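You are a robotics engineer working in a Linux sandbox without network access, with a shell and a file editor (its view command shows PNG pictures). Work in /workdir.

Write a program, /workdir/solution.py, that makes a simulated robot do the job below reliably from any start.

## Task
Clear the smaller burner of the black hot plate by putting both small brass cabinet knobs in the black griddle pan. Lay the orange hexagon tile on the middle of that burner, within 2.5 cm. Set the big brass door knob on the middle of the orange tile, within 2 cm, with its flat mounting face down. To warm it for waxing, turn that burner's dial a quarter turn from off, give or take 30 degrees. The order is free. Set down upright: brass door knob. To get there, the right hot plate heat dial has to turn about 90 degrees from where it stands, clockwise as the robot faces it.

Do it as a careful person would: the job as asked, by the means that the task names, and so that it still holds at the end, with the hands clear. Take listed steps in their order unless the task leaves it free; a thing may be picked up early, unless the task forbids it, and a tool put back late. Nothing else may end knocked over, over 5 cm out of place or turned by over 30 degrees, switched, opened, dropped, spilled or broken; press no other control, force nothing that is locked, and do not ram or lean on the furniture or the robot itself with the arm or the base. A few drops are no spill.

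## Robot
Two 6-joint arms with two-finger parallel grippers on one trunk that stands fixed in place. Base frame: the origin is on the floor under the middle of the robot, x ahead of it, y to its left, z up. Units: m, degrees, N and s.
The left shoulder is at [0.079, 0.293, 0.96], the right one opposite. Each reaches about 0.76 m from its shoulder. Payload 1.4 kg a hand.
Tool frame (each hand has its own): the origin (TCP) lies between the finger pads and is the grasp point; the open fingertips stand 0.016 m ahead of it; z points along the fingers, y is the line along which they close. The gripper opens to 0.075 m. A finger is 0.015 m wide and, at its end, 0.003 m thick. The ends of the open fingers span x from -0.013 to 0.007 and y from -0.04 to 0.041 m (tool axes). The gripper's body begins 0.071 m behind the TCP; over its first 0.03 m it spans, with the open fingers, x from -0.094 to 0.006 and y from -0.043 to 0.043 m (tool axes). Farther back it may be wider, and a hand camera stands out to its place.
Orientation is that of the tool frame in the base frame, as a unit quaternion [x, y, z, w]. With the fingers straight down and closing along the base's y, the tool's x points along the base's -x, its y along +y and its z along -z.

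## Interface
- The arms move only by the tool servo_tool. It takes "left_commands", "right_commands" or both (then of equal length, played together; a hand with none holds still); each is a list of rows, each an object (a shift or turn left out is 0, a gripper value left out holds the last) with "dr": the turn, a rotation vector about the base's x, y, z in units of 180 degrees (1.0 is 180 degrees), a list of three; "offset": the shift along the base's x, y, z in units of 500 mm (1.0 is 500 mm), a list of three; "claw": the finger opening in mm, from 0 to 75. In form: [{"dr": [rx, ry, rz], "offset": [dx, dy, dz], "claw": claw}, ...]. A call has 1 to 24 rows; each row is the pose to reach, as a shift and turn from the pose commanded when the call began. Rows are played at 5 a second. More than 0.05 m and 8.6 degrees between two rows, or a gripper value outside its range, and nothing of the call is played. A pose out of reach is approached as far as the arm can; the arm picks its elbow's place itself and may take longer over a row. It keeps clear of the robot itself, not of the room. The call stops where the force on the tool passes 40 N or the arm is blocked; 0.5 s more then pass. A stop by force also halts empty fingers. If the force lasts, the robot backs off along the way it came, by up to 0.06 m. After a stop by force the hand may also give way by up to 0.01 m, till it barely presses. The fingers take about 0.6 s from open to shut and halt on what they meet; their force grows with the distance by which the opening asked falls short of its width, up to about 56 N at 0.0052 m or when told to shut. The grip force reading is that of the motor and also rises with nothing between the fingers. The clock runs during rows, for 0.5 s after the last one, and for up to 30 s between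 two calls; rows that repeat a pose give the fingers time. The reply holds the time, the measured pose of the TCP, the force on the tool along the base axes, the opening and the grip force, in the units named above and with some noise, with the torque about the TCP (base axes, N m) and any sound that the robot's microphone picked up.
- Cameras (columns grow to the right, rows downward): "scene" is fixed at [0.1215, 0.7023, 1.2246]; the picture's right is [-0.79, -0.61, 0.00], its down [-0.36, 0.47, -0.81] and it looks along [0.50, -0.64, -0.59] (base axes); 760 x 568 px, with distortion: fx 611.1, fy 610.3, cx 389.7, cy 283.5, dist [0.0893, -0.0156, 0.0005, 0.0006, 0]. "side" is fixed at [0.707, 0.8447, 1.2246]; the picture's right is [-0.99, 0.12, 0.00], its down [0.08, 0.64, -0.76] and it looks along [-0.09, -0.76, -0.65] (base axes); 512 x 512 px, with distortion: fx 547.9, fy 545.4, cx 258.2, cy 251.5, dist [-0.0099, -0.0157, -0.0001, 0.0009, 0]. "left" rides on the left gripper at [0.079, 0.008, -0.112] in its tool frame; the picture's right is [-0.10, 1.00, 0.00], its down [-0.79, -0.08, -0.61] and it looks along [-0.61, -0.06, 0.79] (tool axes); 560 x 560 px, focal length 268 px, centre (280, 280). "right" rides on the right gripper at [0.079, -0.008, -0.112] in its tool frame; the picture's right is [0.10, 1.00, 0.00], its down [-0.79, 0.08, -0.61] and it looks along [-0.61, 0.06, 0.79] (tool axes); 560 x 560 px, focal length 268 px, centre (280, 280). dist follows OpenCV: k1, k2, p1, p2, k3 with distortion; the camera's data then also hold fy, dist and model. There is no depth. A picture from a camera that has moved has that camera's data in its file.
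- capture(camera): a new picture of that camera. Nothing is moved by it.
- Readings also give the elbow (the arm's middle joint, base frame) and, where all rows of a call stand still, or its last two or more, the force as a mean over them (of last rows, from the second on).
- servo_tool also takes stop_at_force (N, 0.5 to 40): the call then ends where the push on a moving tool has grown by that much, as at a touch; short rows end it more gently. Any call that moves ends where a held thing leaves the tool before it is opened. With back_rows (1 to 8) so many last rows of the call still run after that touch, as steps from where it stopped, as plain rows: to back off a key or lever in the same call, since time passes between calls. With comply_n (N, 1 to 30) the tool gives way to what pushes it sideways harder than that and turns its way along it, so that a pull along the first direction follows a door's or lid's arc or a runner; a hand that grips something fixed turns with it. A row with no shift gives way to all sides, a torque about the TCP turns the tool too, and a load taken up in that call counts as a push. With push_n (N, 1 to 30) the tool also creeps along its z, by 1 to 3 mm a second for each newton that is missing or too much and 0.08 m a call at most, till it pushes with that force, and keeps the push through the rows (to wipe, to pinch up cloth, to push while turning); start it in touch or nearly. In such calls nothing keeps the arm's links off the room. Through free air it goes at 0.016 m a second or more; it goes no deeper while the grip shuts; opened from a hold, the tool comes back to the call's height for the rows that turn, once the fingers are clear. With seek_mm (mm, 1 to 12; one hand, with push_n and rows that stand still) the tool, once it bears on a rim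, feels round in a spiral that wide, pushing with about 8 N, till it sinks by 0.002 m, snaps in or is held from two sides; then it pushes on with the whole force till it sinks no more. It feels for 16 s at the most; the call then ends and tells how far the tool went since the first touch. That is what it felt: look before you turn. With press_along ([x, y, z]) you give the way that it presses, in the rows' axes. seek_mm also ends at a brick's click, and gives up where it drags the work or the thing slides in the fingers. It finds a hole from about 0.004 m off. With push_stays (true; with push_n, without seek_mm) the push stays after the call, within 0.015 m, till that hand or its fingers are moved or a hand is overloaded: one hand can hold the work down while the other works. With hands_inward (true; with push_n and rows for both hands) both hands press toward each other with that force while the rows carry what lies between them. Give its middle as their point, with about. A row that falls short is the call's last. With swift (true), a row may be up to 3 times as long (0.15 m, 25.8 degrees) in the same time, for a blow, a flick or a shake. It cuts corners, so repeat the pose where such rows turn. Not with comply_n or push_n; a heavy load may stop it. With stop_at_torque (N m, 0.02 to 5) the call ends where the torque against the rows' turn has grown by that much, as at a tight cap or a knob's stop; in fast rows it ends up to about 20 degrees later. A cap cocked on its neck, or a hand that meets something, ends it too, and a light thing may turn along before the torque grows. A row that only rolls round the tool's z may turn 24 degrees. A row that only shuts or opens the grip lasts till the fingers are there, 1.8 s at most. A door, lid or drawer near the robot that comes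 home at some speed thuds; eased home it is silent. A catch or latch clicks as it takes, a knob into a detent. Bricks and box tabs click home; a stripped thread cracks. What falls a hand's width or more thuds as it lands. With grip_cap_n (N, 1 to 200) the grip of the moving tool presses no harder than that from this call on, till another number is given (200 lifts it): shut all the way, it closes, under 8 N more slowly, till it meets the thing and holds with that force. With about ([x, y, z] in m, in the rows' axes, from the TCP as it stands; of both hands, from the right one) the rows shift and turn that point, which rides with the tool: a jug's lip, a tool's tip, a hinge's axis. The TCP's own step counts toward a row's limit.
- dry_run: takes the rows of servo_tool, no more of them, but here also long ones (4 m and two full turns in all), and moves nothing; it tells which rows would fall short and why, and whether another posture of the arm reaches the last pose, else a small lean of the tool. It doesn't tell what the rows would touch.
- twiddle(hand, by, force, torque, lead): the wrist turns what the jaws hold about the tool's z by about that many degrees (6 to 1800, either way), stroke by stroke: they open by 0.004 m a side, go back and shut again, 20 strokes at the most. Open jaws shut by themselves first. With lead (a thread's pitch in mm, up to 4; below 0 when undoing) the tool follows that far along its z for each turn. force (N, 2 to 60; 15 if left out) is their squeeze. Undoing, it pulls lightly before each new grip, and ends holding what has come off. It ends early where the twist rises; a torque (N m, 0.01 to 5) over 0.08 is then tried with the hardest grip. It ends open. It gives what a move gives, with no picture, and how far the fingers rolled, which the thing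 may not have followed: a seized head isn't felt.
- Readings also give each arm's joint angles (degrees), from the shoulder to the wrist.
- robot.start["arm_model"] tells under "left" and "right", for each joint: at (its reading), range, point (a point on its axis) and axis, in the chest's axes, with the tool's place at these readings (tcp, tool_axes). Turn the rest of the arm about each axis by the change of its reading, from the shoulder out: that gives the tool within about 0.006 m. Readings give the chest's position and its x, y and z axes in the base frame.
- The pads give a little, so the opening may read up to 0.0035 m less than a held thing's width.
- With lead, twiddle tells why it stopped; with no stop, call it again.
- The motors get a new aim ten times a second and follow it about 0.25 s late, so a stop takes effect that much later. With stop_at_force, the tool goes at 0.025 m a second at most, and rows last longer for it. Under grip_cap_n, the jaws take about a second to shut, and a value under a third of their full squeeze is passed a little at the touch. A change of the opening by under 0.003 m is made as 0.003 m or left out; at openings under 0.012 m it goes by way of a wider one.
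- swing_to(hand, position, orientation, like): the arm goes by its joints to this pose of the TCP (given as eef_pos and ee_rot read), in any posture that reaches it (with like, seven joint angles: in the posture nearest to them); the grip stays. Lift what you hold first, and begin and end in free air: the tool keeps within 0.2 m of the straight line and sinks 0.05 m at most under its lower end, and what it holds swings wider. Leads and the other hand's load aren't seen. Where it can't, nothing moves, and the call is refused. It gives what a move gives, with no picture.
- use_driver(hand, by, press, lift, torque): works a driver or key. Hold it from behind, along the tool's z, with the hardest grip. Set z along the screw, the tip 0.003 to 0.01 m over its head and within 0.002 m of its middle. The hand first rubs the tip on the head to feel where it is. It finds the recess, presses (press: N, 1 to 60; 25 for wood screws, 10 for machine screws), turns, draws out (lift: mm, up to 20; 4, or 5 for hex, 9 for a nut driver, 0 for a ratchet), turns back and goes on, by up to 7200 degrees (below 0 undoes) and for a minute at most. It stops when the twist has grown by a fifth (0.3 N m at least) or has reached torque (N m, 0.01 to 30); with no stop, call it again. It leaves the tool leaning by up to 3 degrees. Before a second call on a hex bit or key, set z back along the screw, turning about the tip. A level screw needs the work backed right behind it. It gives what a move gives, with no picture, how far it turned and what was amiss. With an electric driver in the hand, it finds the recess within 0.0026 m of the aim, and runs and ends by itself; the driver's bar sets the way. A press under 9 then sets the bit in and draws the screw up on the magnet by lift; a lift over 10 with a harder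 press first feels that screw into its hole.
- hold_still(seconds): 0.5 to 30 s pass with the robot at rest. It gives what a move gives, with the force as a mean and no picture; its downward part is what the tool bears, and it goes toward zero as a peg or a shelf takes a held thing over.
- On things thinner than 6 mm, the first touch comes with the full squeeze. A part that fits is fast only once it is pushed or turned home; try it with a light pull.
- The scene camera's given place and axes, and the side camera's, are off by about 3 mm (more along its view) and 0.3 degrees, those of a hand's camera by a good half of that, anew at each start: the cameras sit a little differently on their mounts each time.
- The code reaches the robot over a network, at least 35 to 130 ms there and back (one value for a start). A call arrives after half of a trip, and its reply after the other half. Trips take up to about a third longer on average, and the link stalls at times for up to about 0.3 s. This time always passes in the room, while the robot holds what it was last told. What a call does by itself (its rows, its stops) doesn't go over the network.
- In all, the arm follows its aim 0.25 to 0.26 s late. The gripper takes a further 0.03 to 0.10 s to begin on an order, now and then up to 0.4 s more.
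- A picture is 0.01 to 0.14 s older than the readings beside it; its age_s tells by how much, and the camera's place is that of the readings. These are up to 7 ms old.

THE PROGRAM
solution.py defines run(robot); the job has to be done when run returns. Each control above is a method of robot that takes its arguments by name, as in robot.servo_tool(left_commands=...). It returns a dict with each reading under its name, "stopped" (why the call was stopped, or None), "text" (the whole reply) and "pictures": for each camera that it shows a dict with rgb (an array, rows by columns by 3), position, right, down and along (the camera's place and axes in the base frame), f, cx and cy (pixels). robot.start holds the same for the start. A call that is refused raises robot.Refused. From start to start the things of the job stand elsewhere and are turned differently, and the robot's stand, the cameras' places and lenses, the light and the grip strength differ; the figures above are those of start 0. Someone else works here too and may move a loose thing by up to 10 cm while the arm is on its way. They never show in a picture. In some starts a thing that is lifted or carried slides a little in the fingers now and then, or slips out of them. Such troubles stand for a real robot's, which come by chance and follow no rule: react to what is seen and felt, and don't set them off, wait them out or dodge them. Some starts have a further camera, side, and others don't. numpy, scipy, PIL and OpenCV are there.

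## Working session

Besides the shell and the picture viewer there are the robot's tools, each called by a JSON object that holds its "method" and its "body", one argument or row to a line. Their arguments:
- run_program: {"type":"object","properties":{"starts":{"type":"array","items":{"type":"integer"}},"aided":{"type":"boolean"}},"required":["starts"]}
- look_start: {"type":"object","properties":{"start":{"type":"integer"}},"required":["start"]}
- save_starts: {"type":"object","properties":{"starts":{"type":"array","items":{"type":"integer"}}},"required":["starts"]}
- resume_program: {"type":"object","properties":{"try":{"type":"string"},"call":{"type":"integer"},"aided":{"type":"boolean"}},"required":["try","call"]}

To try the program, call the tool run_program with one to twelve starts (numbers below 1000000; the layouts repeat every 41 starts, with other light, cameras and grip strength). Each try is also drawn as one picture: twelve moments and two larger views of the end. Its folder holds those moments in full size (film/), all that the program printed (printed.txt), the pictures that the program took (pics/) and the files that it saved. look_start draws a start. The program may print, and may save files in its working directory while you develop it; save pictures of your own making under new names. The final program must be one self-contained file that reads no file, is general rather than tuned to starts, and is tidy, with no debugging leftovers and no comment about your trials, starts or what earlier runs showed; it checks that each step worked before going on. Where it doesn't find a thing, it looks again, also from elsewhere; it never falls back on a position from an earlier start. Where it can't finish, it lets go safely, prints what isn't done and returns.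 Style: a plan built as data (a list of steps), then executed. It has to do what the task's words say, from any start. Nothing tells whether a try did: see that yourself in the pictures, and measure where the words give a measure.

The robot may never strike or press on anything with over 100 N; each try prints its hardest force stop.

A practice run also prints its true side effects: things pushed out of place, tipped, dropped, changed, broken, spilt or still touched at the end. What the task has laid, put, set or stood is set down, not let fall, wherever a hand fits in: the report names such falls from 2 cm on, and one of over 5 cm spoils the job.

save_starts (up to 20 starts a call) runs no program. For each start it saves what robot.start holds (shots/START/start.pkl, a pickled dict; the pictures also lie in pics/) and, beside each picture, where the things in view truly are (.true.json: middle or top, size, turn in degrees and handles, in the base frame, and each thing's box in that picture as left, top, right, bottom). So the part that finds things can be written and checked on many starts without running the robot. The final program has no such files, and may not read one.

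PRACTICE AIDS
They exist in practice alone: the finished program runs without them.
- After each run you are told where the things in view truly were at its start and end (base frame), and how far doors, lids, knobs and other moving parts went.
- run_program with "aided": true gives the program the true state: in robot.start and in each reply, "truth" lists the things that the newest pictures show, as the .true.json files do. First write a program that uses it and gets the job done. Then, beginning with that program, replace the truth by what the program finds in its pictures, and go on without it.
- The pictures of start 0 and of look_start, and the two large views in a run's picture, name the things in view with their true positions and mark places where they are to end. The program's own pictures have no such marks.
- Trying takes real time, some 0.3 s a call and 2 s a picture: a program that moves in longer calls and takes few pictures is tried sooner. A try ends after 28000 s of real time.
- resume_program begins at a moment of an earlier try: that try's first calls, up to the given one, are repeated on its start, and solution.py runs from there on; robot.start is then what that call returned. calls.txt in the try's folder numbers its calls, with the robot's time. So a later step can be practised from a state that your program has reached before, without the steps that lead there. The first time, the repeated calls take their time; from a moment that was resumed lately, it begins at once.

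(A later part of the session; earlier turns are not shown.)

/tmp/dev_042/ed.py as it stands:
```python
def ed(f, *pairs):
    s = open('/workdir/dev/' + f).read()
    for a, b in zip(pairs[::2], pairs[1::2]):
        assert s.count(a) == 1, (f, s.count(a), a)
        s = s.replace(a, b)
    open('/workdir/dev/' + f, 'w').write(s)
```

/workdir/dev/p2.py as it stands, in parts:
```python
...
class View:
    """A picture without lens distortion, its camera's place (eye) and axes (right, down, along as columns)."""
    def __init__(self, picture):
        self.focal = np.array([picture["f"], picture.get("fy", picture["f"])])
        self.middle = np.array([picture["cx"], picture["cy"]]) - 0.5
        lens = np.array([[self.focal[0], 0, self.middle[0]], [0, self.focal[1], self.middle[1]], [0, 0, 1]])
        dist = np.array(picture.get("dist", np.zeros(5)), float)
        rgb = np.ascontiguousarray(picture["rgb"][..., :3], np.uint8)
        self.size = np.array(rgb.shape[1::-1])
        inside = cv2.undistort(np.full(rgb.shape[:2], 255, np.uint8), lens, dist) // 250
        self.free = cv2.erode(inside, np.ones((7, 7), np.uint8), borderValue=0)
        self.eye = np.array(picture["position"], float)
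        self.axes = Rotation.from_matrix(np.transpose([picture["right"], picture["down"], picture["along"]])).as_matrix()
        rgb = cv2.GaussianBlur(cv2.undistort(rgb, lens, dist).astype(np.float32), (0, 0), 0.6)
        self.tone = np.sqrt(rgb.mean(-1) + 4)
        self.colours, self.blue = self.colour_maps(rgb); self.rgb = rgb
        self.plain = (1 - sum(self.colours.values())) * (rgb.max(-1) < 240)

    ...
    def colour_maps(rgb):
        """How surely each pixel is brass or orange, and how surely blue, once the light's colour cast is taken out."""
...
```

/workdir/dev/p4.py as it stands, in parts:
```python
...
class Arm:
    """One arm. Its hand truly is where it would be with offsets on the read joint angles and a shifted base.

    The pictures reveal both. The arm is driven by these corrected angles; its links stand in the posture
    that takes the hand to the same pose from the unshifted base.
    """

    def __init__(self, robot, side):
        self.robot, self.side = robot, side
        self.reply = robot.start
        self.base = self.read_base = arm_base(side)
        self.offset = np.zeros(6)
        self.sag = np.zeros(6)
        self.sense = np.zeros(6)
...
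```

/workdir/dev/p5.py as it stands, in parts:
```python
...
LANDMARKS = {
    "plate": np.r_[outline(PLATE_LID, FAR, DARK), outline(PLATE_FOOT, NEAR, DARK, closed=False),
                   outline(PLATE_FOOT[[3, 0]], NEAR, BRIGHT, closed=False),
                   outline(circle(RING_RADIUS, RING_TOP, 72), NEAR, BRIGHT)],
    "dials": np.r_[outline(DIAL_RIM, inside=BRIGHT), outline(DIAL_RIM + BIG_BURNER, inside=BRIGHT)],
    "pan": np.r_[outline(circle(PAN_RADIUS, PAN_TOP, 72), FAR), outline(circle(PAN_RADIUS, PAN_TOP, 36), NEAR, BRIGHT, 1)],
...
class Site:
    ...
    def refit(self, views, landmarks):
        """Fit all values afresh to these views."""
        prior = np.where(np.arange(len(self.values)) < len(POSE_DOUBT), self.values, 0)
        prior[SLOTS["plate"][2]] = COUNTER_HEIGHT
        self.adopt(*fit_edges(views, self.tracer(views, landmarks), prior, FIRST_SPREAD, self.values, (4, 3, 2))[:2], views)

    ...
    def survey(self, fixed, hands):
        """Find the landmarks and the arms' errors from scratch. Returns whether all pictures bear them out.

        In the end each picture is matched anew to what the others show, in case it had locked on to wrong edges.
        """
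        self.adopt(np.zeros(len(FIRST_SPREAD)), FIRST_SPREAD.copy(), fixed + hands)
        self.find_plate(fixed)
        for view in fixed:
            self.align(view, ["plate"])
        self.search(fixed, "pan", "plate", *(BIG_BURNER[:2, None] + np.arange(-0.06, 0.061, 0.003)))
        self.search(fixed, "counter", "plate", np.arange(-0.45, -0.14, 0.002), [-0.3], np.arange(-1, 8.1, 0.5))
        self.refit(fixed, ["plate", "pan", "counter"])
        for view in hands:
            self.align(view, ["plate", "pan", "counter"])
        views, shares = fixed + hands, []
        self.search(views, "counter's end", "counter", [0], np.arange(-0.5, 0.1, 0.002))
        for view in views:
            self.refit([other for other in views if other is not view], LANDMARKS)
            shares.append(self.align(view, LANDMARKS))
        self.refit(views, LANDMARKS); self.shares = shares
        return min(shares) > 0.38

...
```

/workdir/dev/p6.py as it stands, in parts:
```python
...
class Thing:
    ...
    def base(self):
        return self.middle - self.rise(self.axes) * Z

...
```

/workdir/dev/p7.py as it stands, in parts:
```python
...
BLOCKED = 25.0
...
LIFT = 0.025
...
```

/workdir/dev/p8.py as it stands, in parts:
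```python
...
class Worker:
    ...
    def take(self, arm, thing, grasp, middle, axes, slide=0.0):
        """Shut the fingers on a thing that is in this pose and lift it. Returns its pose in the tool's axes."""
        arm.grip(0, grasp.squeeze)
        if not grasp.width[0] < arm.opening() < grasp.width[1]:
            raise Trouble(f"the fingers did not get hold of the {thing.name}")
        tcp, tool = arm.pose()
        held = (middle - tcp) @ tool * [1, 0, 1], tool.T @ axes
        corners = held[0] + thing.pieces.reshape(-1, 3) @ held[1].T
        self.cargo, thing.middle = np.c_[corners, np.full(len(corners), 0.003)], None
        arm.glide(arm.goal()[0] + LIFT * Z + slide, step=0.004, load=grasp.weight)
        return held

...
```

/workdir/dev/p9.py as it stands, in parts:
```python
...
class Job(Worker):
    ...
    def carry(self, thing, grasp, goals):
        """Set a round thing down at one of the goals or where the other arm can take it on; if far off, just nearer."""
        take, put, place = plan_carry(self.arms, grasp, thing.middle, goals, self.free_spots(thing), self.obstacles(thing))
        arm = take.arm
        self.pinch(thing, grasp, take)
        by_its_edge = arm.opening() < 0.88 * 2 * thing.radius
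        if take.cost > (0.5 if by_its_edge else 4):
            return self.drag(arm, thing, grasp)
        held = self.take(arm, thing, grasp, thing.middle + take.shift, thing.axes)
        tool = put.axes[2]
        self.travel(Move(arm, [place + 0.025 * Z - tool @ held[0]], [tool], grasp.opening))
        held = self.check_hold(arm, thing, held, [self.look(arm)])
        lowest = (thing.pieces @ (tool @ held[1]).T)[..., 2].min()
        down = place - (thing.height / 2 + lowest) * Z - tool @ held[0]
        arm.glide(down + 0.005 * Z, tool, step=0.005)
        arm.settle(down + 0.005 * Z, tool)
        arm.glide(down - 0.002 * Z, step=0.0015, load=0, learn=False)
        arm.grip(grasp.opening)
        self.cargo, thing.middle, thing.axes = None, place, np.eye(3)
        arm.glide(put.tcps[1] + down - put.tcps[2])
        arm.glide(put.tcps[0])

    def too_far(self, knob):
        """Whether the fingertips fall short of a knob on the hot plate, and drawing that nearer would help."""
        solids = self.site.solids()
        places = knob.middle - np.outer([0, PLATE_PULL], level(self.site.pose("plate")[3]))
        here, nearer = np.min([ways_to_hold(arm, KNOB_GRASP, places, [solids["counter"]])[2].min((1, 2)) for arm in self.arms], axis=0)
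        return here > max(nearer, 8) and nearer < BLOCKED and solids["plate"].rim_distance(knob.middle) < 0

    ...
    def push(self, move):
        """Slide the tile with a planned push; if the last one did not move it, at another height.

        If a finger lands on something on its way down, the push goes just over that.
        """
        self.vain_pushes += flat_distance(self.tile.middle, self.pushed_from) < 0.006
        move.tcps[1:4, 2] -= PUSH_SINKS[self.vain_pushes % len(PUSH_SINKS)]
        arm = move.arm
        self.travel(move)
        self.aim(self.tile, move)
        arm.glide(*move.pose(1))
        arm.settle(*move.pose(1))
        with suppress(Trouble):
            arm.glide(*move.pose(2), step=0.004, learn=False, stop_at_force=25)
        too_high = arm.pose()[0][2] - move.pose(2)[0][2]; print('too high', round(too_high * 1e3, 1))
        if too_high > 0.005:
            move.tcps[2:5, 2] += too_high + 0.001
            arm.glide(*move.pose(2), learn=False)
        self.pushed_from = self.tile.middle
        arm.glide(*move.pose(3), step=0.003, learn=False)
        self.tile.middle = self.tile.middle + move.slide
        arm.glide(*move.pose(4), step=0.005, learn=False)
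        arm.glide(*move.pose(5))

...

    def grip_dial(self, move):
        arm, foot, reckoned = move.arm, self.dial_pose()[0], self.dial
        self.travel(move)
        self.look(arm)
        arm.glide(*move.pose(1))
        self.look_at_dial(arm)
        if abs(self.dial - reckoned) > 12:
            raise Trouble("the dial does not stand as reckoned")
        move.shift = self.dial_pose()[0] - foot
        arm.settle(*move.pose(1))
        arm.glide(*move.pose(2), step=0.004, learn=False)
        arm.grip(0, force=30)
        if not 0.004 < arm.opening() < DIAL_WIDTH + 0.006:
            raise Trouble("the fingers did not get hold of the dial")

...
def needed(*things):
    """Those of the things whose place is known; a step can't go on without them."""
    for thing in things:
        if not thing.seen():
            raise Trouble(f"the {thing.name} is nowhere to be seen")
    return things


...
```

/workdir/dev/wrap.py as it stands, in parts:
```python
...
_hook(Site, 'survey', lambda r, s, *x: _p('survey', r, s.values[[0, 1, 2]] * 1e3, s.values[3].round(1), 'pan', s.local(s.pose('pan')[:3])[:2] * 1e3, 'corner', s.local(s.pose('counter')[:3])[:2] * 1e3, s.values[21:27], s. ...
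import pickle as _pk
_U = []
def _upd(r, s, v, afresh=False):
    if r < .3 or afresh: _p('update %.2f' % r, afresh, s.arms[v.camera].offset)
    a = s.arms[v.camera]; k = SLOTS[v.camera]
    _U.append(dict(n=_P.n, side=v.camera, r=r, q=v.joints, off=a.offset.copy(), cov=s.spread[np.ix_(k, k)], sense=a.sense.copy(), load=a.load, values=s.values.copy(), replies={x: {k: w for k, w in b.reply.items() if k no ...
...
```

```bash
cd /workdir/dev; cat p7.py
```

```text
# ---------------------------------------------------------------- choosing poses

BLOCKED = 25.0
FINGERTIP = 0.016
PUSH_DEPTH = 0.0055
PARKED = np.array([0.0, -8.0, 108.0, 66.0, 0.0, 0.0])
ROOM = 0.02
LIFT = 0.025


@dataclass
class Move:
    """Tool poses that one arm is to pass in their order, and how hard that is for it."""
    arm: Arm
    tcps: np.ndarray
    axes: np.ndarray
    opening: float
    cost: float = 0.0
    index: int = 0
    shift: np.ndarray = 0.0
    slide: np.ndarray = 0.0

    def pose(self, index):
        return self.tcps[index] + self.shift, self.axes[index]


@dataclass
class Grasp:
    """How a thing is taken: the opening, the widths that mean a hold, its weight and the squeeze (N).

    Each hold of a round thing: a point of the tool (x, z), its height over the thing's middle, a cost.
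    """
    opening: float
    width: tuple
    weight: float
    squeeze: float
    holds: tuple = ()


TILE_GRASP = Grasp(0.06, (0.0035, 0.01), 0.8, 200)
KNOB_GRASP = Grasp(0.05, (0.018, 0.04), 0.4, 18, (
    (-0.003, 0.006, 0.0045, 0), (-0.005, 0.011, 0.0065, 1.5), (-0.003, 0.014, 0.0095, 8), (-0.004, 0.017, 0.01, 12),
    (-0.005, 0.02, 0.01, 18), (-0.006, 0.023, 0.01, 24), (-0.007, 0.026, 0.01, 30)))
DOOR_KNOB_GRASP = Grasp(0.075, (0.052, 0.068), 2.4, 200, (
    (-0.005, 0.003, 0.014, 0), (-0.005, 0.009, 0.018, 1.5), (-0.005, 0.012, 0.024, 8), (-0.004, 0.016, 0.028, 12),
    (-0.005, 0.02, 0.029, 18), (-0.007, 0.025, 0.029, 24), (-0.009, 0.03, 0.029, 30)))


def tightness(room):
    """A cost that sets in where the room (1 is ample) gets short, and rises steeply where there is none."""
    return np.maximum(1 - room, 0) ** 2 + 50 * np.maximum(-room, 0)


def strain(arm, tcps, axes, opening, solids):
    """How hard each row of poses is for an arm: little reach to spare, joints near their ends, little clearance."""
    axes = np.broadcast_to(axes, tcps.shape + (3,))
    (joints, spare), (posture, true_spare) = arm.reach(tcps, axes), arm.posture(tcps, axes)
    low, high = np.minimum(joints - arm.offset, posture) - JOINT_LOW, JOINT_HIGH - np.maximum(joints - arm.offset, posture)
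    low[..., 2] = high[..., 1] = np.inf
    cost = tightness(np.minimum(spare, true_spare).min(-1) / 0.008) + tightness(np.minimum(low, high).min((-1, -2)) / 5)
    near = np.argwhere(cost < BLOCKED)
    for batch in np.array_split(near, len(near) // 200 + 1):
        rows = tuple(batch.T)
        cost[rows] += tightness(arm.room(joints[rows], hand_balls(opening), solids).min(-1) / 0.003)
    return cost


def easiest(arms, tcps, axes, opening, solids, costs, what):
    """The easiest among rows of poses, for any of the arms."""
    moves = []
    for arm in arms:
        totals = costs + strain(arm, tcps, axes, opening, solids)
        best = totals.argmin()
        moves.append(Move(arm, tcps[best], np.broadcast_to(axes[best], tcps[best].shape + (3,)), opening, totals[best], best))
    return cheapest([move for move in moves if move.cost < BLOCKED], what)


def cheapest(moves, what):
    if not moves:
        raise Trouble(f"no arm can {what}")
    return min(moves, key=lambda move: move.cost)


def possible(plan, cases):
    """The moves for those of the cases that can be planned."""
    moves = []
    for case in cases:
        with suppress(Trouble):
            moves.append(plan(*case))
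    return moves


def bearing(arm, points):
    return heading_of(points - arm.base)


def grown(solids, wider, higher):
    return [Solid(solid.centre, np.add(solid.half, wider), solid.top + higher, solid.heading) for solid in solids]


def plan_route(arm, goal, balls, solids):
    """Joint angles to pass on the way to a goal: none if the way is clear, else raised, drawn-in or stretched ones."""
    ends = np.array([arm.sent(), goal])
    tcps, axes = forward(arm.base, ends)
    room_at_ends = arm.room(ends, balls, solids)
    routes = [ends]
    for back, rise in sorted(grid([-0.1, -0.05, 0, 0.06, 0.12, 0.2], np.arange(0, 0.42, 0.02)), key=lambda way: abs(way) @ [2, 1])[1:]:
        vias = tcps - back * level(bearing(arm, tcps))
        vias[:, 2] = np.maximum(vias[:, 2], vias[:, 2].min() + rise)
        vias = np.clip(arm.solve(vias, axes), JOINT_LOW + arm.offset, JOINT_HIGH + arm.offset)
        routes.append(np.array([ends[0], *(via for via, end in zip(vias, ends) if np.abs(via - end).max() > 0.1), goal]))
    lacks = []
    for route in routes:
        joints = np.concatenate([np.linspace(start, end, 25) for start, end in zip(route, route[1:])])
        gone = np.linalg.norm(forward(arm.base, joints)[0][:, None] - tcps, axis=-1)
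        needed = np.minimum((room_at_ends + 0.2 * gone).min(-1), ROOM)
        lacks.append((needed - arm.room(joints, balls, solids)).max())
        if lacks[-1] < 0.003:
            break
    if min(lacks) > ROOM:
        raise Trouble(f"there is no clear way for the {arm.side} arm")
    return routes[np.argmin(lacks)][1:]


def plan_lookout(arm, point, solids, aside=0.0):
    """A pose from which the hand's camera looks down on a point, well clear of the fingers."""
    turned, pitch, distance = grid(np.arange(-60, 61, 15), np.arange(40, 101, 10), np.arange(0.24, 0.61, 0.04)).T
    axes = attitude(bearing(arm, point) + turned, pitch)
    tcps = point - np.einsum("nij,nj->ni", axes, [0.079, 0, -0.112] + distance[:, None] * [-0.35, 0, 0.94])
    costs = ((turned - aside) / 30) ** 2 + ((pitch - 75) / 25) ** 2 + ((distance - 0.32) / 0.1) ** 2
    return easiest([arm], tcps[:, None], axes[:, None], 0.075, grown(solids, 0.04, 0.06), costs, "look there")


def plan_park(arm, points, eyes, solids):
    """A drawn-in pose that hides these points as little as can be from the eyes of the fixed cameras."""
    outward, raised = grid(np.arange(-30, 41, 10), [0, 10, 20]).T
    joints = PARKED + np.outer(SIDES[arm.side] * outward, np.eye(6)[0]) + np.outer(raised, [0, -1, 0, 1, 0, 0])
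    _, elbow, wrist, knuckle, axes = skeleton(arm.base, joints)
    tcps = knuckle + axes @ WRIST_TO_TCP
    parts = np.stack([elbow, (elbow + wrist) / 2, wrist, knuckle, tcps - 0.09 * axes[..., 2], tcps], 1)
    sights = np.concatenate([np.linspace(eye, points, 40) for eye in eyes], axis=1)
    gaps = np.linalg.norm(parts[:, :, None, None] - sights, axis=-1).min((1, 2))
    costs = 10 * np.clip((0.11 - gaps) / 0.05, 0, 1).mean(1) + (np.abs(outward - 15) + raised) / 50
    return easiest([arm], tcps[:, None], axes[:, None], 0.075, grown(solids, 0.02, 0.02), costs, "get out of the way")


def ways_to_hold(arm, grasp, places, solids):
    """For each place of a round thing's middle, each style of holding it and each heading: poses and their cost.

    The poses: where the hand looks, where it lines up, where it holds the thing.
    """
    pitch, hold = grid(np.arange(24, 77, 4), range(len(grasp.holds))).T
    holds, turned = np.array(grasp.holds)[hold.astype(int)], np.arange(-60, 61, 15)
    axes = attitude(bearing(arm, places)[:, None, None] + turned, pitch[:, None])
    grip = places[:, None, None] + holds[:, None, 2:3] * Z - holds[:, None, :1] * axes[..., 0] - holds[:, None, 1:2] * axes[..., 2]
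    lined_up = grip - 0.035 * axes[..., 2] + 0.005 * Z
    tcps = np.stack([lined_up + 0.06 * Z, lined_up, grip], -2)
    costs = strain(arm, tcps, axes[..., None, :, :], grasp.opening, solids) + (turned / 70) ** 2
    return tcps, axes, costs + (holds[:, 3] + ((pitch - 55) / 22) ** 2)[:, None] / 2


def plan_carry(arms, grasp, start, goals, stops, solids):
    """Moves to take a round thing whose middle is at start and to put it at one of the goals.

    Where no arm reaches both, it goes to one of the stops from which an arm can take it on.
    """
    places = np.r_[[start], goals, stops]
    options = [ways_to_hold(arm, grasp, places, solids) for arm in arms]
    ease = np.array([costs.min(-1) for *_, costs in options])
    ease[ease > BLOCKED] = np.inf
    hops = (ease[:, :, None] + ease[:, None]).min((0, 3))
    onward = hops[1:, 1:1 + len(goals)].min(1) + 6
    onward[:len(goals)] = np.arange(len(goals)) * 0.02
    end = 1 + np.argmin(hops[0, 1:] + onward)
    if np.isinf(hops[0, end] + onward[end - 1]):
        raise Trouble("no arm can carry it there")
    side, style = np.unravel_index((ease[:, 0] + ease[:, end]).argmin(), ease[:, 0].shape)
    tcps, axes, costs = options[side]
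    moves = []
    for place in (0, end):
        best = place, style, costs[place, style].argmin()
        moves.append(Move(arms[side], tcps[best], np.array([axes[best]] * 3), grasp.opening, costs[best]))
    return *moves, places[end]


def plan_drag(arm, thing, opening, solids):
    """A move that draws a pinched thing a little nearer. Its poses: drawn and eased up, down again, backed off, lifted."""
    turned, distance = grid(np.arange(-45, 46, 15), [0.01, 0.016, 0.022]).T
    slides = -distance[:, None] * level(bearing(arm, thing.middle) + turned)
    spots, (tcp, axes) = thing.middle + slides, arm.pose()
    costs = (turned / 45) ** 2 + (distance.max() - distance) / 0.004 + 10 * ~even(solids, spots, thing.radius + 0.002)
    costs += BLOCKED * (support(solids, spots) != support(solids, thing.middle))
    tcps = tcp + slides[:, None] + np.outer([0.004, 0, 0.005, 0.06], Z) - np.outer([0, 0, 0.035, 0.035], axes[:, 2])
    move = easiest([arm], tcps, np.broadcast_to(axes, (len(tcps), 1, 3, 3)), opening, solids, costs, f"draw the {thing.name} nearer")
    return replace(move, slide=slides[move.index])


def tile_sides(axes):
    """The outward normals of the tile's sides as fingers meet them: they point where its corners show."""
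    return circle(1, count=6) @ axes.T


def tile_corners(axes):
    return circle(TILE_CORNER, count=6) @ (axes @ turn(2, 30)).T


def tile_entry(tile, points, way):
    """How far points have to go along a level way till they meet the tile's outline (infinite if they miss it)."""
    sides = tile_sides(tile.axes)
    gaps, closing = (points - tile.middle) @ sides.T - TILE_FLAT, -(way @ sides.T)
    closing = np.where(np.abs(closing) < 1e-6, 1e-6, closing)
    entry = np.where(closing > 0, gaps / closing, -np.inf).max(-1)
    return np.where(entry < np.where(closing < 0, gaps / closing, np.inf).min(-1), entry, np.inf)


def plan_push(arms, tile, way, distance, headings, rolls, opening, depths, solids):
    """A move that slides the tile along a way by a distance, with the fingertips at one of the depths under its top.

    The fingers should meet the tile with a steep edge, as they would ride up on a sloping one.
    Its poses: where the hand looks, just above the start, the start, the end, backed off, lifted.
    """
    heading, pitch, roll, depth, gap = grid(headings, np.arange(25, 91, 5), rolls, depths, [0.009, 0.003]).T
    axes = attitude(heading, pitch, roll)
    edge = [(x, FINGERTIP) for x in np.linspace(-0.013, 0.007, 8)] + [(0.007, z) for z in np.linspace(-0.008, 0.014, 12)]
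    tips = np.array([(x, side * (opening / 2 + y), z) for x, z in edge for y in (0, 0.003) for side in (1, -1)])
    tips = tips @ np.swapaxes(axes, 1, 2)
    top = tile.middle[2] + TILE_THICKNESS / 2
    rise = tips[..., 2] - tips[..., 2].min(1, keepdims=True)
    low = rise < depth[:, None]
    tcps = tile.middle - 0.1 * way - (tips * low[..., None]).sum(1) / low.sum(1)[:, None]
    tcps[:, 2] = top - depth - tips[..., 2].min(1)
    entries = np.minimum(tile_entry(tile, tcps[:, None] + tips, way), 0.2)
    travel, lowest_travel = (np.where(band, entries, 0.2).min(1) for band in (low, rise < 0.0015))
    costs = 3 * ((lowest_travel - travel) / depth) ** 2 + (max(depths) - depth + 0.009 - gap) / 0.002 + BLOCKED * (travel == 0.2)
    costs += ((pitch - 70 + 0.4 * np.abs(roll)) / 25) ** 2
    ahead = np.where([1, 1, 1, 0, 0, 0], -gap[:, None], distance + np.array([0, 0, 0, 0.003, -0.016, -0.016]))
    above = np.array([0.075, 0.022, 0, 0, 0, 0.04])
    tcps = (tcps + travel[:, None] * way)[:, None] + ahead[..., None] * way + above[:, None] * Z
    return replace(easiest(arms, tcps, axes[:, None], opening, solids, costs, "push the tile"), slide=distance * way)


def plan_nudge(arms, tile, way, distance, solids):
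    """A push with the shut fingers, from any side."""
    return plan_push(arms, tile, way, distance, np.arange(-90, 91, 10), [-90, 0, 90], 0, [PUSH_DEPTH], solids)


def plan_draw(arms, tile, inward, distance, overhang, goal, solids):
    """A push toward an overhang at which the tile can be taken, best with two fingers astride what it lies on."""
    drawn = replace(tile, middle=tile.middle - distance * inward)
    scoop = cheapest(possible(plan_scoop, [(arm, drawn, inward, overhang, goal, solids) for arm in arms]), "get under the tile")
    stroke = arms, tile, -inward, min(distance, 0.06)
    moves = possible(plan_push, [(*stroke, [heading_of(inward)], [0], opening, depths, solids)
                                 for opening, depths in ((0.07, [0.014, 0.01, 0.007]), (0.045, [PUSH_DEPTH]))])
    moves += possible(plan_nudge, [(*stroke, solids)])
    move = cheapest([replace(move, cost=move.cost + (0.07 - move.opening) / 0.012) for move in moves], "push the tile")
    return replace(move, cost=move.cost + scoop.cost + distance / 0.03)


def upper_side(axes):
    """The way from the lower finger to the upper one, for a hand that is rolled on its side."""
    return axes[..., 1] * np.sign(axes[..., 2:, 1])


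def plan_scoop(arm, tile, inward, overhang, goal, solids):
    """A move that slips one finger under the overhanging tile and tilts it up on its far edge, ready to be pinched.

    Its poses: where the hand looks, before the tile, under it, at the pinch, lifted in from the edge.
    Its cost includes laying the tile at the goal.
    """
    turned, pitch, roll = grid(np.arange(-45, 46, 7.5), np.arange(18, 60, 3), [-90, 90]).T
    heading, slope = heading_of(inward) + turned, np.tan(np.radians(pitch))
    axes, way = attitude(heading, pitch, roll), level(heading)
    corners = tile_corners(tile.axes)
    beyond = np.maximum(-corners @ inward - (-corners @ inward).max() + 0.008, 0)
    aim = tile.middle + beyond @ corners / beyond.sum() + 0.012 * inward - TILE_THICKNESS / 2 * Z
    near = aim + tile_entry(tile, aim, way)[:, None] * way
    edge = (tile.middle + corners) @ inward
    room = (edge.min() + overhang - near @ inward - 0.009 * np.abs(np.sin(np.radians(turned)))) / (way @ inward)
    reach = (room - 0.003 - 0.002 * slope) / (1 + 0.7 * slope ** 2)
    length = ((tile.middle + corners - near[:, None]) * way[:, None]).sum(-1).max(1)
    along, up, opening = axes[..., 2], upper_side(axes), TILE_GRASP.opening
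    middle_line = 0.003 * axes[..., 0] - FINGERTIP * along
    under = near + reach[:, None] * way - (reach * slope + 0.004)[:, None] * Z + middle_line + opening / 2 * up
    depth = reach * np.hypot(1, slope)
    pinched = near + length[:, None] * way + (depth + 0.003 - length)[:, None] * along + middle_line + TILE_THICKNESS / 2 * up
    before = under - (reach + 0.012)[:, None] * way
    costs = ((pitch - 18) / 14) ** 2 + (np.maximum(0.022 - depth, 0) / 0.005) ** 2 + (turned / 50) ** 2
    slide = 0.025 * inward
    tcps = np.stack([before + 0.06 * Z, before, under, pinched, pinched + LIFT * Z + slide], 1)
    move = easiest([arm], tcps, axes[:, None], opening, solids, costs, "get under the tile")
    return replace(move, slide=slide, cost=move.cost + plan_lay(arm, move.axes[-1], 0.04 * Z, turn(0, 90), goal, solids).cost)


def tilted(tile, tool):
    """The tile's pose once it is tilted up on its far edge to lie between fingers that point that way."""
    way = level(heading_of(tool[:, 2]))
    pivot = tile.base() + (tile_corners(tile.axes) @ way).max() * way
    tilt = spin(np.cross(Z, way) * np.degrees(np.arcsin(-tool[2, 2])))
    return pivot + tilt @ (tile.middle - pivot), tilt @ tile.axes


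def plan_lay(arm, tool, middle, axes_in_hand, goal, solids):
    """A move that lays the pinched tile (its pose in tool axes) with its lower face's middle at the goal, or near it.

    Its poses: above the place, with the far edge down, with the lower finger down, drawn out, lifted.
    """
    roll = 90 * np.sign(tool[2, 1])
    short, turned, pitch = grid(np.arange(0, 0.061, 0.005), np.arange(-45, 46, 7.5), np.arange(22, 52, 3)).T
    heading = bearing(arm, goal) + turned
    axes, way = attitude(heading, pitch, roll), level(heading)
    along, up, opening = axes[..., 2], upper_side(axes), 0.036
    far = tile_corners(axes_in_hand)[:, 2].max()
    pivot = goal - short[:, None] * level(bearing(arm, goal)) + far * way
    touching = pivot - far * along + TILE_THICKNESS / 2 * up - axes @ middle
    lever = far + middle[2] - FINGERTIP
    lowered = touching + lever * (along - way) + (opening - TILE_THICKNESS) / 2 * up
    lowered[:, 2] += 0.002 + 0.003 * up[:, 2]
    out = lowered - (2 * far - lever + 0.01) * way
    costs = ((pitch - 32) / 10) ** 2 + (turned / 60) ** 2 + short / 0.006
    tcps = np.stack([touching + 0.025 * Z, touching, lowered, out, out + 0.06 * Z], 1)
    return easiest([arm], tcps, axes[:, None], opening, solids, costs, "lay the tile on the burner")


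def plan_turn(arms, foot, heading, angle, solids):
    """A move that turns the dial clockwise by the angle or a part of it, with the fingers slanted to its axis.

    Its poses: where the hand looks, lined up, twelve along the stroke, drawn back. Also returns the stroke.
    """
    first, slant, part = grid(np.arange(-100, 41, 10), np.arange(0, 43, 7), [1, 0.5]).T
    axis = turn(2, heading) @ DIAL_AXIS
    rolls = first[:, None] + part[:, None] * angle * np.r_[0, 0, np.linspace(0, 1, 12), 1]
    facing = attitude(heading, -np.degrees(np.arcsin(axis[2])))
    axes = facing @ turn(2, rolls) @ turn(1, slant)[:, None]
    hold = np.array([-0.004, 0, 0.011])
    depth = (FINGERTIP - hold[2]) * np.cos(np.radians(slant)) + (0.013 + hold[0]) * np.sin(np.radians(slant))
    back = depth[:, None] + np.r_[0.045, 0.03, np.full(12, -0.003), 0.035]
    tcps = foot - back[..., None] * axis - axes @ hold + np.r_[0.06, np.zeros(14)][:, None] * Z
    move = easiest(arms, tcps, axes, 0.05, solids, (slant / 25) ** 2 + 8 * (1 - part), "turn the dial")
    return move, angle * part[move.index]
```

```bash
cd /workdir/dev; cat lg.sh; sed -n '/Next: the door knob/,$p' ../runs/054_start206/printed.txt | cut -c1-220 | head -120
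```

```text
#!/bin/bash
# lg.sh run [from-regex] [to-regex]
grep -vE '^\s*$|TEXT stops so far: [0-9]+, the hardest at [0-9]+ N \[' /workdir/runs/$1/printed.txt | cut -c1-190 | sed -n "/${2:-.}/,/${3:-^cpu}/p"
Next: the door knob upright on the tile's middle
   [123] travel left c9.7 h-19 p44 i0 err [ 0.2 -0.1  1.6]
   [124] aim door knob e[-0.1  0.8  0. ] shift [0.5 0.4 0.3] off [ 0.3 -0.   0.4 -0.3  0.4  1. ]
   [126] aim door knob e[-0.1  0.8 -0. ] shift [0.7 1.4 0.3] off [ 0.3 -0.   0.4 -0.3  0.3  1.1]
   [127] settle [-0.  -0.4 -1.3] sag [-0.   0.5 -1.   0.7  0.   0.1]
   [128] grip [68.   6.5] 0.069 err [ 1.6 -1.7  3.9] F [-4.7, 2.4, 4.6]
   [129] settle [ 0.6 -0.5  0. ] sag [-0.   0.5 -1.   0.6  0.   0.1]
   [130] grip [64.   6.5] 0.065 err [-3.6  0.3 -3.6] F [2.1, -1.0, -1.8]
   [131] grip [60.   6.5] 0.061 err [-4.7  1.  -4.3] F [-3.5, 0.8, 1.2]
   [132] grip [56.   6.5] 0.0572 err [-4.6  0.8 -4.2] F [-1.6, 0.0, 0.2]
   [133] grip [52.   6.5] 0.0572 err [-4.6  0.8 -4.2] F [-2.0, -0.3, 0.5]
   [136] grip [75.] 0.075 err [ 0.4 -1.3  1. ] F [-1.3, 0.3, 1.5]
   [138] dragged door knob e[-9.8 20.5 -0. ]
      [139] TRUE brass door knob [0.634, 0.103, 0.472] -87.0 0
   [141] observe le sc si tile e[-0.  -0.5  0.5] door e[0.5 0.3 0. ] firs e[ 1.3 -0.  -0. ] seco e[ 0.8  0.4 -0. ] box [1.6 0.1] 1
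Next: the door knob upright on the tile's middle
   [142] travel left c4.5 h-19 p48 i0 err [ 4.9 -2.5  6.4]
   [143] aim door knob e[0.5 0.3 0. ] shift [-0.1 -0.5  0.1] off [ 0.4 -0.   0.4 -0.4  0.3  1. ]
   [145] aim door knob e[ 0.5  0.3 -0. ] shift [-0.8 -0.9 -0.8] off [ 0.4  0.1  0.4 -0.5  0.2  1. ]
   [146] settle [ 0.   0.2 -0.1] sag [-0.   0.3 -0.8  0.5 -0.1  0.1]
   [147] grip [68.   6.5] 0.069 err [1.1 0.5 0.9] F [1.5, 0.0, -0.9]
   [150] settle [-0.4 -0.4 -0.2] sag [-0.   0.3 -0.9  0.4 -0.1  0. ]
   [151] grip [64.   6.5] 0.065 err [1.  0.3 0.9] F [-2.2, -0.1, 1.6]
   [152] grip [60.   6.5] 0.0612 err [1.  0.4 1. ] F [0.5, 0.4, -0.4]
   [153] grip [56.   6.5] 0.0572 err [1.  0.4 0.9] F [0.8, 0.2, 0.1]
   [154] grip [52.   6.5] 0.0572 err [1.  0.4 0.9] F [0.3, 0.2, 0.1]
   [157] grip [75.] 0.075 err [ 3.3 -1.   3. ] F [1.1, -0.1, 0.0]
   [159] dragged door knob e[-9.2 20.1 -0. ]
      [160] TRUE brass door knob [0.613, 0.11, 0.472] -86.0 0
   [162] observe le sc si tile e[-0.4 -0.9  0.5] door e[-0.   0.9  0. ] firs e[ 1.3 -0.1 -0. ] seco e[ 0.9  0.4 -0. ] box [1.7 0.1] 1
Next: the door knob upright on the tile's middle
   [163] travel left c0.8 h-19 p52 i0 err [ 4.3 -1.4  5.3]
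   [164] aim door knob e[-0.   0.9 -0. ] shift [0. 0. 0.] off [ 0.3  0.   0.4 -0.5  0.3  1. ]
   [166] aim door knob e[-0.   0.9 -0. ] shift [-0.1  0.5 -0.5] off [ 0.3  0.   0.4 -0.5  0.1  1. ]
   [167] settle [ 0.5 -0.3 -0.3] sag [-0.   0.3 -0.8  0.4 -0.1  0. ]
   [168] grip [68.   6.5] 0.069 err [ 1.8 -1.4  1.8] F [0.1, -0.8, 0.2]
   [170] settle [-0.4  0.4 -1. ] sag [-0.   0.3 -0.6  0.3 -0.1  0. ]
   [171] grip [64.   6.5] 0.063 err [ 0.4 -1.3  1. ] F [-4.0, 1.6, 2.7]
   [172] grip [60.   6.5] 0.059 err [ 0.6 -1.2  1. ] F [-3.3, 1.5, 3.1]
   [173] grip [56.   6.5] 0.0572 err [ 0.6 -1.2  1. ] F [3.5, -1.5, -0.1]
   [174] grip [52.   6.5] 0.0572 err [ 0.6 -1.2  1. ] F [2.3, -0.3, 0.2]
   [175] grip [  0. 200.] 0.0568 err [ 0.6 -1.3  1. ] F [3.3, -1.2, 0.0]
   [176] took door knob [ 7.9  0.  23.5] w 0.0568 err [-2.2  0.4 -2.8]
   [176] route 3 over [ 23  47  72  96 120 143 140  77  64  58  61  54  47  40  32  25] z [ 25  49  73  97 121 145 142 140 140 141 145 137 130 123 115 108]
      [177] TEXT stopped in row 4 (left hand): the held thing left the tool; the commanded pose is now the measured one [19.1, 81.1, 0.0, 64.3, -5.2, 90.1, 0.8] [0.6167, 0.1071, 0.6203]
Trouble: the left arm was stopped: stopped in row 4 (left hand): the held thing left the tool; the commanded pose is now the measured one
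   [180] travel left c0.0 h-5 p80 i322 err [0.6 0.7 1.6]
      [181] TRUE brass door knob [0.596, 0.107, 0.472] -73.0 0
   [181] update 0.66 True [ 0.4  0.   0.3 -1.   0.1  1.1]
   [183] observe le sc si tile e[ 0.6 -0.6  0.5] door e[ 0.3  0.9 -0. ] firs e[ 1.6  0.3 -0. ] seco e[ 1.1  0.7 -0. ] box [1.6 0.1] 1
Next: the door knob upright on the tile's middle
   [184] travel left c1.4 h-35 p56 i0 err [ 2.4 -0.6  0.1]
   [185] aim door knob e[0.3 0.9 0. ] shift [-0.9 -0.2 -0.6] off [ 0.5  0.   0.5 -0.6  0.1  1.1]
   [187] aim door knob e[ 0.3  0.9 -0. ] shift [-1.3 -0.1 -1.6] off [ 0.5  0.1  0.5 -0.6  0.1  1.1]
   [192] settle [-1.8  1.2 -0.6] sag [-0.1  0.7 -0.9  1.3 -0.2 -0.2]
   [193] grip [68.   6.5] 0.0686 err [ 2.3  0.4 -0. ] F [0.9, -0.1, -0.4]
   [197] settle [-0.8  0.7 -1.1] sag [-0.1  0.7 -1.   1.3 -0.2 -0.2]
   [198] grip [64.   6.5] 0.0646 err [ 0.6 -0.5  1.4] F [-4.0, 1.5, 3.6]
   [199] grip [60.   6.5] 0.0616 err [ 0.5 -0.3  1.8] F [-1.0, -0.1, 2.2]
   [200] grip [56.   6.5] 0.0616 err [ 0.5 -0.3  1.8] F [-0.9, 0.9, 2.1]
   [201] grip [  0. 200.] 0.0608 err [ 0.5 -0.5  1.8] F [1.7, -0.6, -0.3]
   [202] took door knob [ 4.  -0.  15.8] w 0.0608 err [-2.8  2.1 -4.1]
   [202] route 3 over [ 22  45  69  94 118 142 139  76  62  57  59  52  45  39  32  25] z [ 23  47  71  95 119 143 140 139 139 140 142 136 129 122 115 108]
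   [203] travel left c0.0 h-6 p56 i0 err [-4.2  0.9 -2.3]
      [204] TRUE brass door knob [0.515, 0.251, 0.578] -45.0 1
   [204] held [ 4.  -0.  15.8] -> [ 2.9  0.  14. ] turn [ 0. -4.  0.] before e[-0.1  2.4 -1. ] after e[-0.1  2.4  1. ] w 0.0608
   [205] settle [ 0.   0.6 -0.6] sag [-0.   0.4 -0.6  0.2  0.   0. ]
   [207] grip [75.] 0.0748 err [ 2.  -0.9  0.9] F [-1.6, 0.1, 1.2]
      [210] TRUE brass door knob [0.521, 0.252, 0.554] -44.0 0
   [212] observe le sc si tile e[-0.1  0.8  0.5] door e[ 1.7  0.4 -0. ] firs e[ 1.6 -0.5 -0. ] seco e[ 0.8  0.3 -0. ] box [ 1.6 -0. ] 1
Next: the dial a quarter turn from off
   [214] travel left c2.7 h67 p41 i66 err [-1.3  2.3 -2.9]
   [217] dial [-2.5 79.6] 0.0
   [218] settle [-0.1  0.2 -0.1] sag [ 0.1  0.1 -0.1 -0.6  0.4  0.3]
   [220] grip [0.] 0.0326 err [ 0.1 -1.1  1.2] F [-0.2, -0.2, 0.4]
      [221] TEXT heard: click [38.9, 110.9, 0.0, 37.1, 50.1, 135.9, 73.6] [0.4022, 0.1397, 0.4846]
   [222] grip [50.] 0.0504 err [ 0.9 -3.2 -0.2] F [-1.3, 1.5, 2.2]
      [224] TRUE cabinet knob [0.368, 0.458, 0.532] -90.0 0
   [224] dial [86.4 89.4] 88.3
   [228] observe le sc si tile e[-1.  -1.   0.5] door e[-1.3 -1.4 -0. ] firs e[-0.4  0.9 -0. ] seco e[ 0.3 -0.4 -0. ] box [ 0.3 -0. ] 1
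   [230] travel left c0.1 h10 p90 i12 err [ 3.4 -0.3  0.8]
   [232] observe sc si tile e[-1.  -1.   0.5] door e[-1.7 -0.3 -0. ] firs e[-0.   0.5 -0. ] seco e[-0.1 -0.1 -0. ] box [ 0.3 -0. ] 1
The job is done.
cpu 114
                                                                                                                                                                                                                            
```

```bash
cd /workdir/dev; cat > e.py <<'EOF'
from ed import ed
ed('p2.py', 'self.colour_maps(rgb); self.rgb = rgb', 'self.colour_maps(rgb)')
ed('p5.py', 'self.refit(views, LANDMARKS); self.shares = shares', 'self.refit(views, LANDMARKS)')
ed('p9.py', "; print('too high', round(too_high * 1e3, 1))", '',
   '"""Those of the things whose place is known; a step can\'t go on without them."""', '"""The things that a step can\'t go on without, provided that their places are known."""',
   'here > max(nearer, 8)', 'here > max(nearer, AWKWARD)',
   'place + 0.025 * Z - tool', 'place + LIFT * Z - tool',
   '    def grip_dial(self, move):\n', '    def grip_dial(self, move):\n        """Go to the dial, check with the hand\'s camera how it stands, and take hold of it."""\n')
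ed('p7.py', 'BLOCKED = 25.0\n', 'AWKWARD, BLOCKED = 8.0, 25.0\n')
ed('p8.py', '"""Shut the fingers on a thing that is in this pose and lift it. Returns its pose in the tool\'s axes."""',
   '"""Shut the fingers on a thing in this pose and lift it, aside by the slide. Returns its pose in tool axes."""')
ed('p4.py', '''    """One arm. Its hand truly is where it would be with offsets on the read joint angles and a shifted base.

    The pictures reveal both. The arm is driven by these corrected angles; its links stand in the posture
    that takes the hand to the same pose from the unshifted base.
    """''', '''    """One arm, driven by corrected joint angles.

    Its hand is not quite where it is read. The error is modelled as offsets on the joint angles and a shift
    of the base, both of which are fitted to the pictures. The links are taken to stand in the posture that
    brings the hand to the corrected pose from the unshifted base.
    """''')
ed('wrap.py', "import pickle as _pk\n", """import pickle as _pk
_cm = View.colour_maps
def _cm2(self, rgb): self.rgb = rgb; return _cm(rgb)
View.colour_maps = _cm2
""")
EOF
python e.py; ./mk.sh; cat ld.py | head -40; grep -l "shares" *.py
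```

```text
1961 ../solution.py
import glob,os
exec(''.join(open(f'/workdir/dev/p{k}.py').read() for k in range(1,10) if os.path.exists(f'/workdir/dev/p{k}.py')))
from util import start,truth,frame,save
import time,sys
np.set_printoptions(precision=1,suppress=True,linewidth=220)
class Fake:
    def __init__(s,n,side=True):
        s.start=start(n)
        if not side: s.start['pictures'].pop('side',0)
    def capture(s,camera): return s.start
def show(site,v,k=1.0,extra=None):
    im=cv2.resize((255*(v.rgb/255.)**.6*(.6+.4*v.free[...,None])).astype(np.uint8),None,fx=k,fy=k,interpolation=cv2.INTER_CUBIC)
    P=site.tracer([v])(v,site.values[None])[0,:,:2]
    for u in P[v.sample(v.free,P)>0]: cv2.circle(im,tuple(((u+.5)*k).astype(int)),1,(0,255,0),-1)
    if extra is not None:
        for u in v.pixels(extra): cv2.circle(im,tuple(((u+.5)*k).astype(int)),1,(255,0,255),-1)
    return im[::-1,::-1] if v.camera in SIDES else im
def mont(ims,cols,h=400,name='c1.png'):
    ims=[cv2.resize(i,(int(i.shape[1]*h/i.shape[0]),h),interpolation=cv2.INTER_AREA) for i in ims]
    rows=[np.hstack(ims[i:i+cols]) for i in range(0,len(ims),cols)]; W=max(r.shape[1] for r in rows)
    save(name,np.vstack([np.pad(r,((0,0),(0,W-r.shape[1]),(0,0))) for r in rows]))
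_view=Site.view
def _v(s,camera,reply=None):
    if reply is None: return _view(s,camera)
    r=s.robot
    class C: capture=staticmethod(lambda camera:reply)
    s.robot=C; v=_view(s,camera); s.robot=r; return v
Site.view=_v
e.py
p5.py
s1.py
sol_now.py
sv3.py
t65.py
t67.py
```

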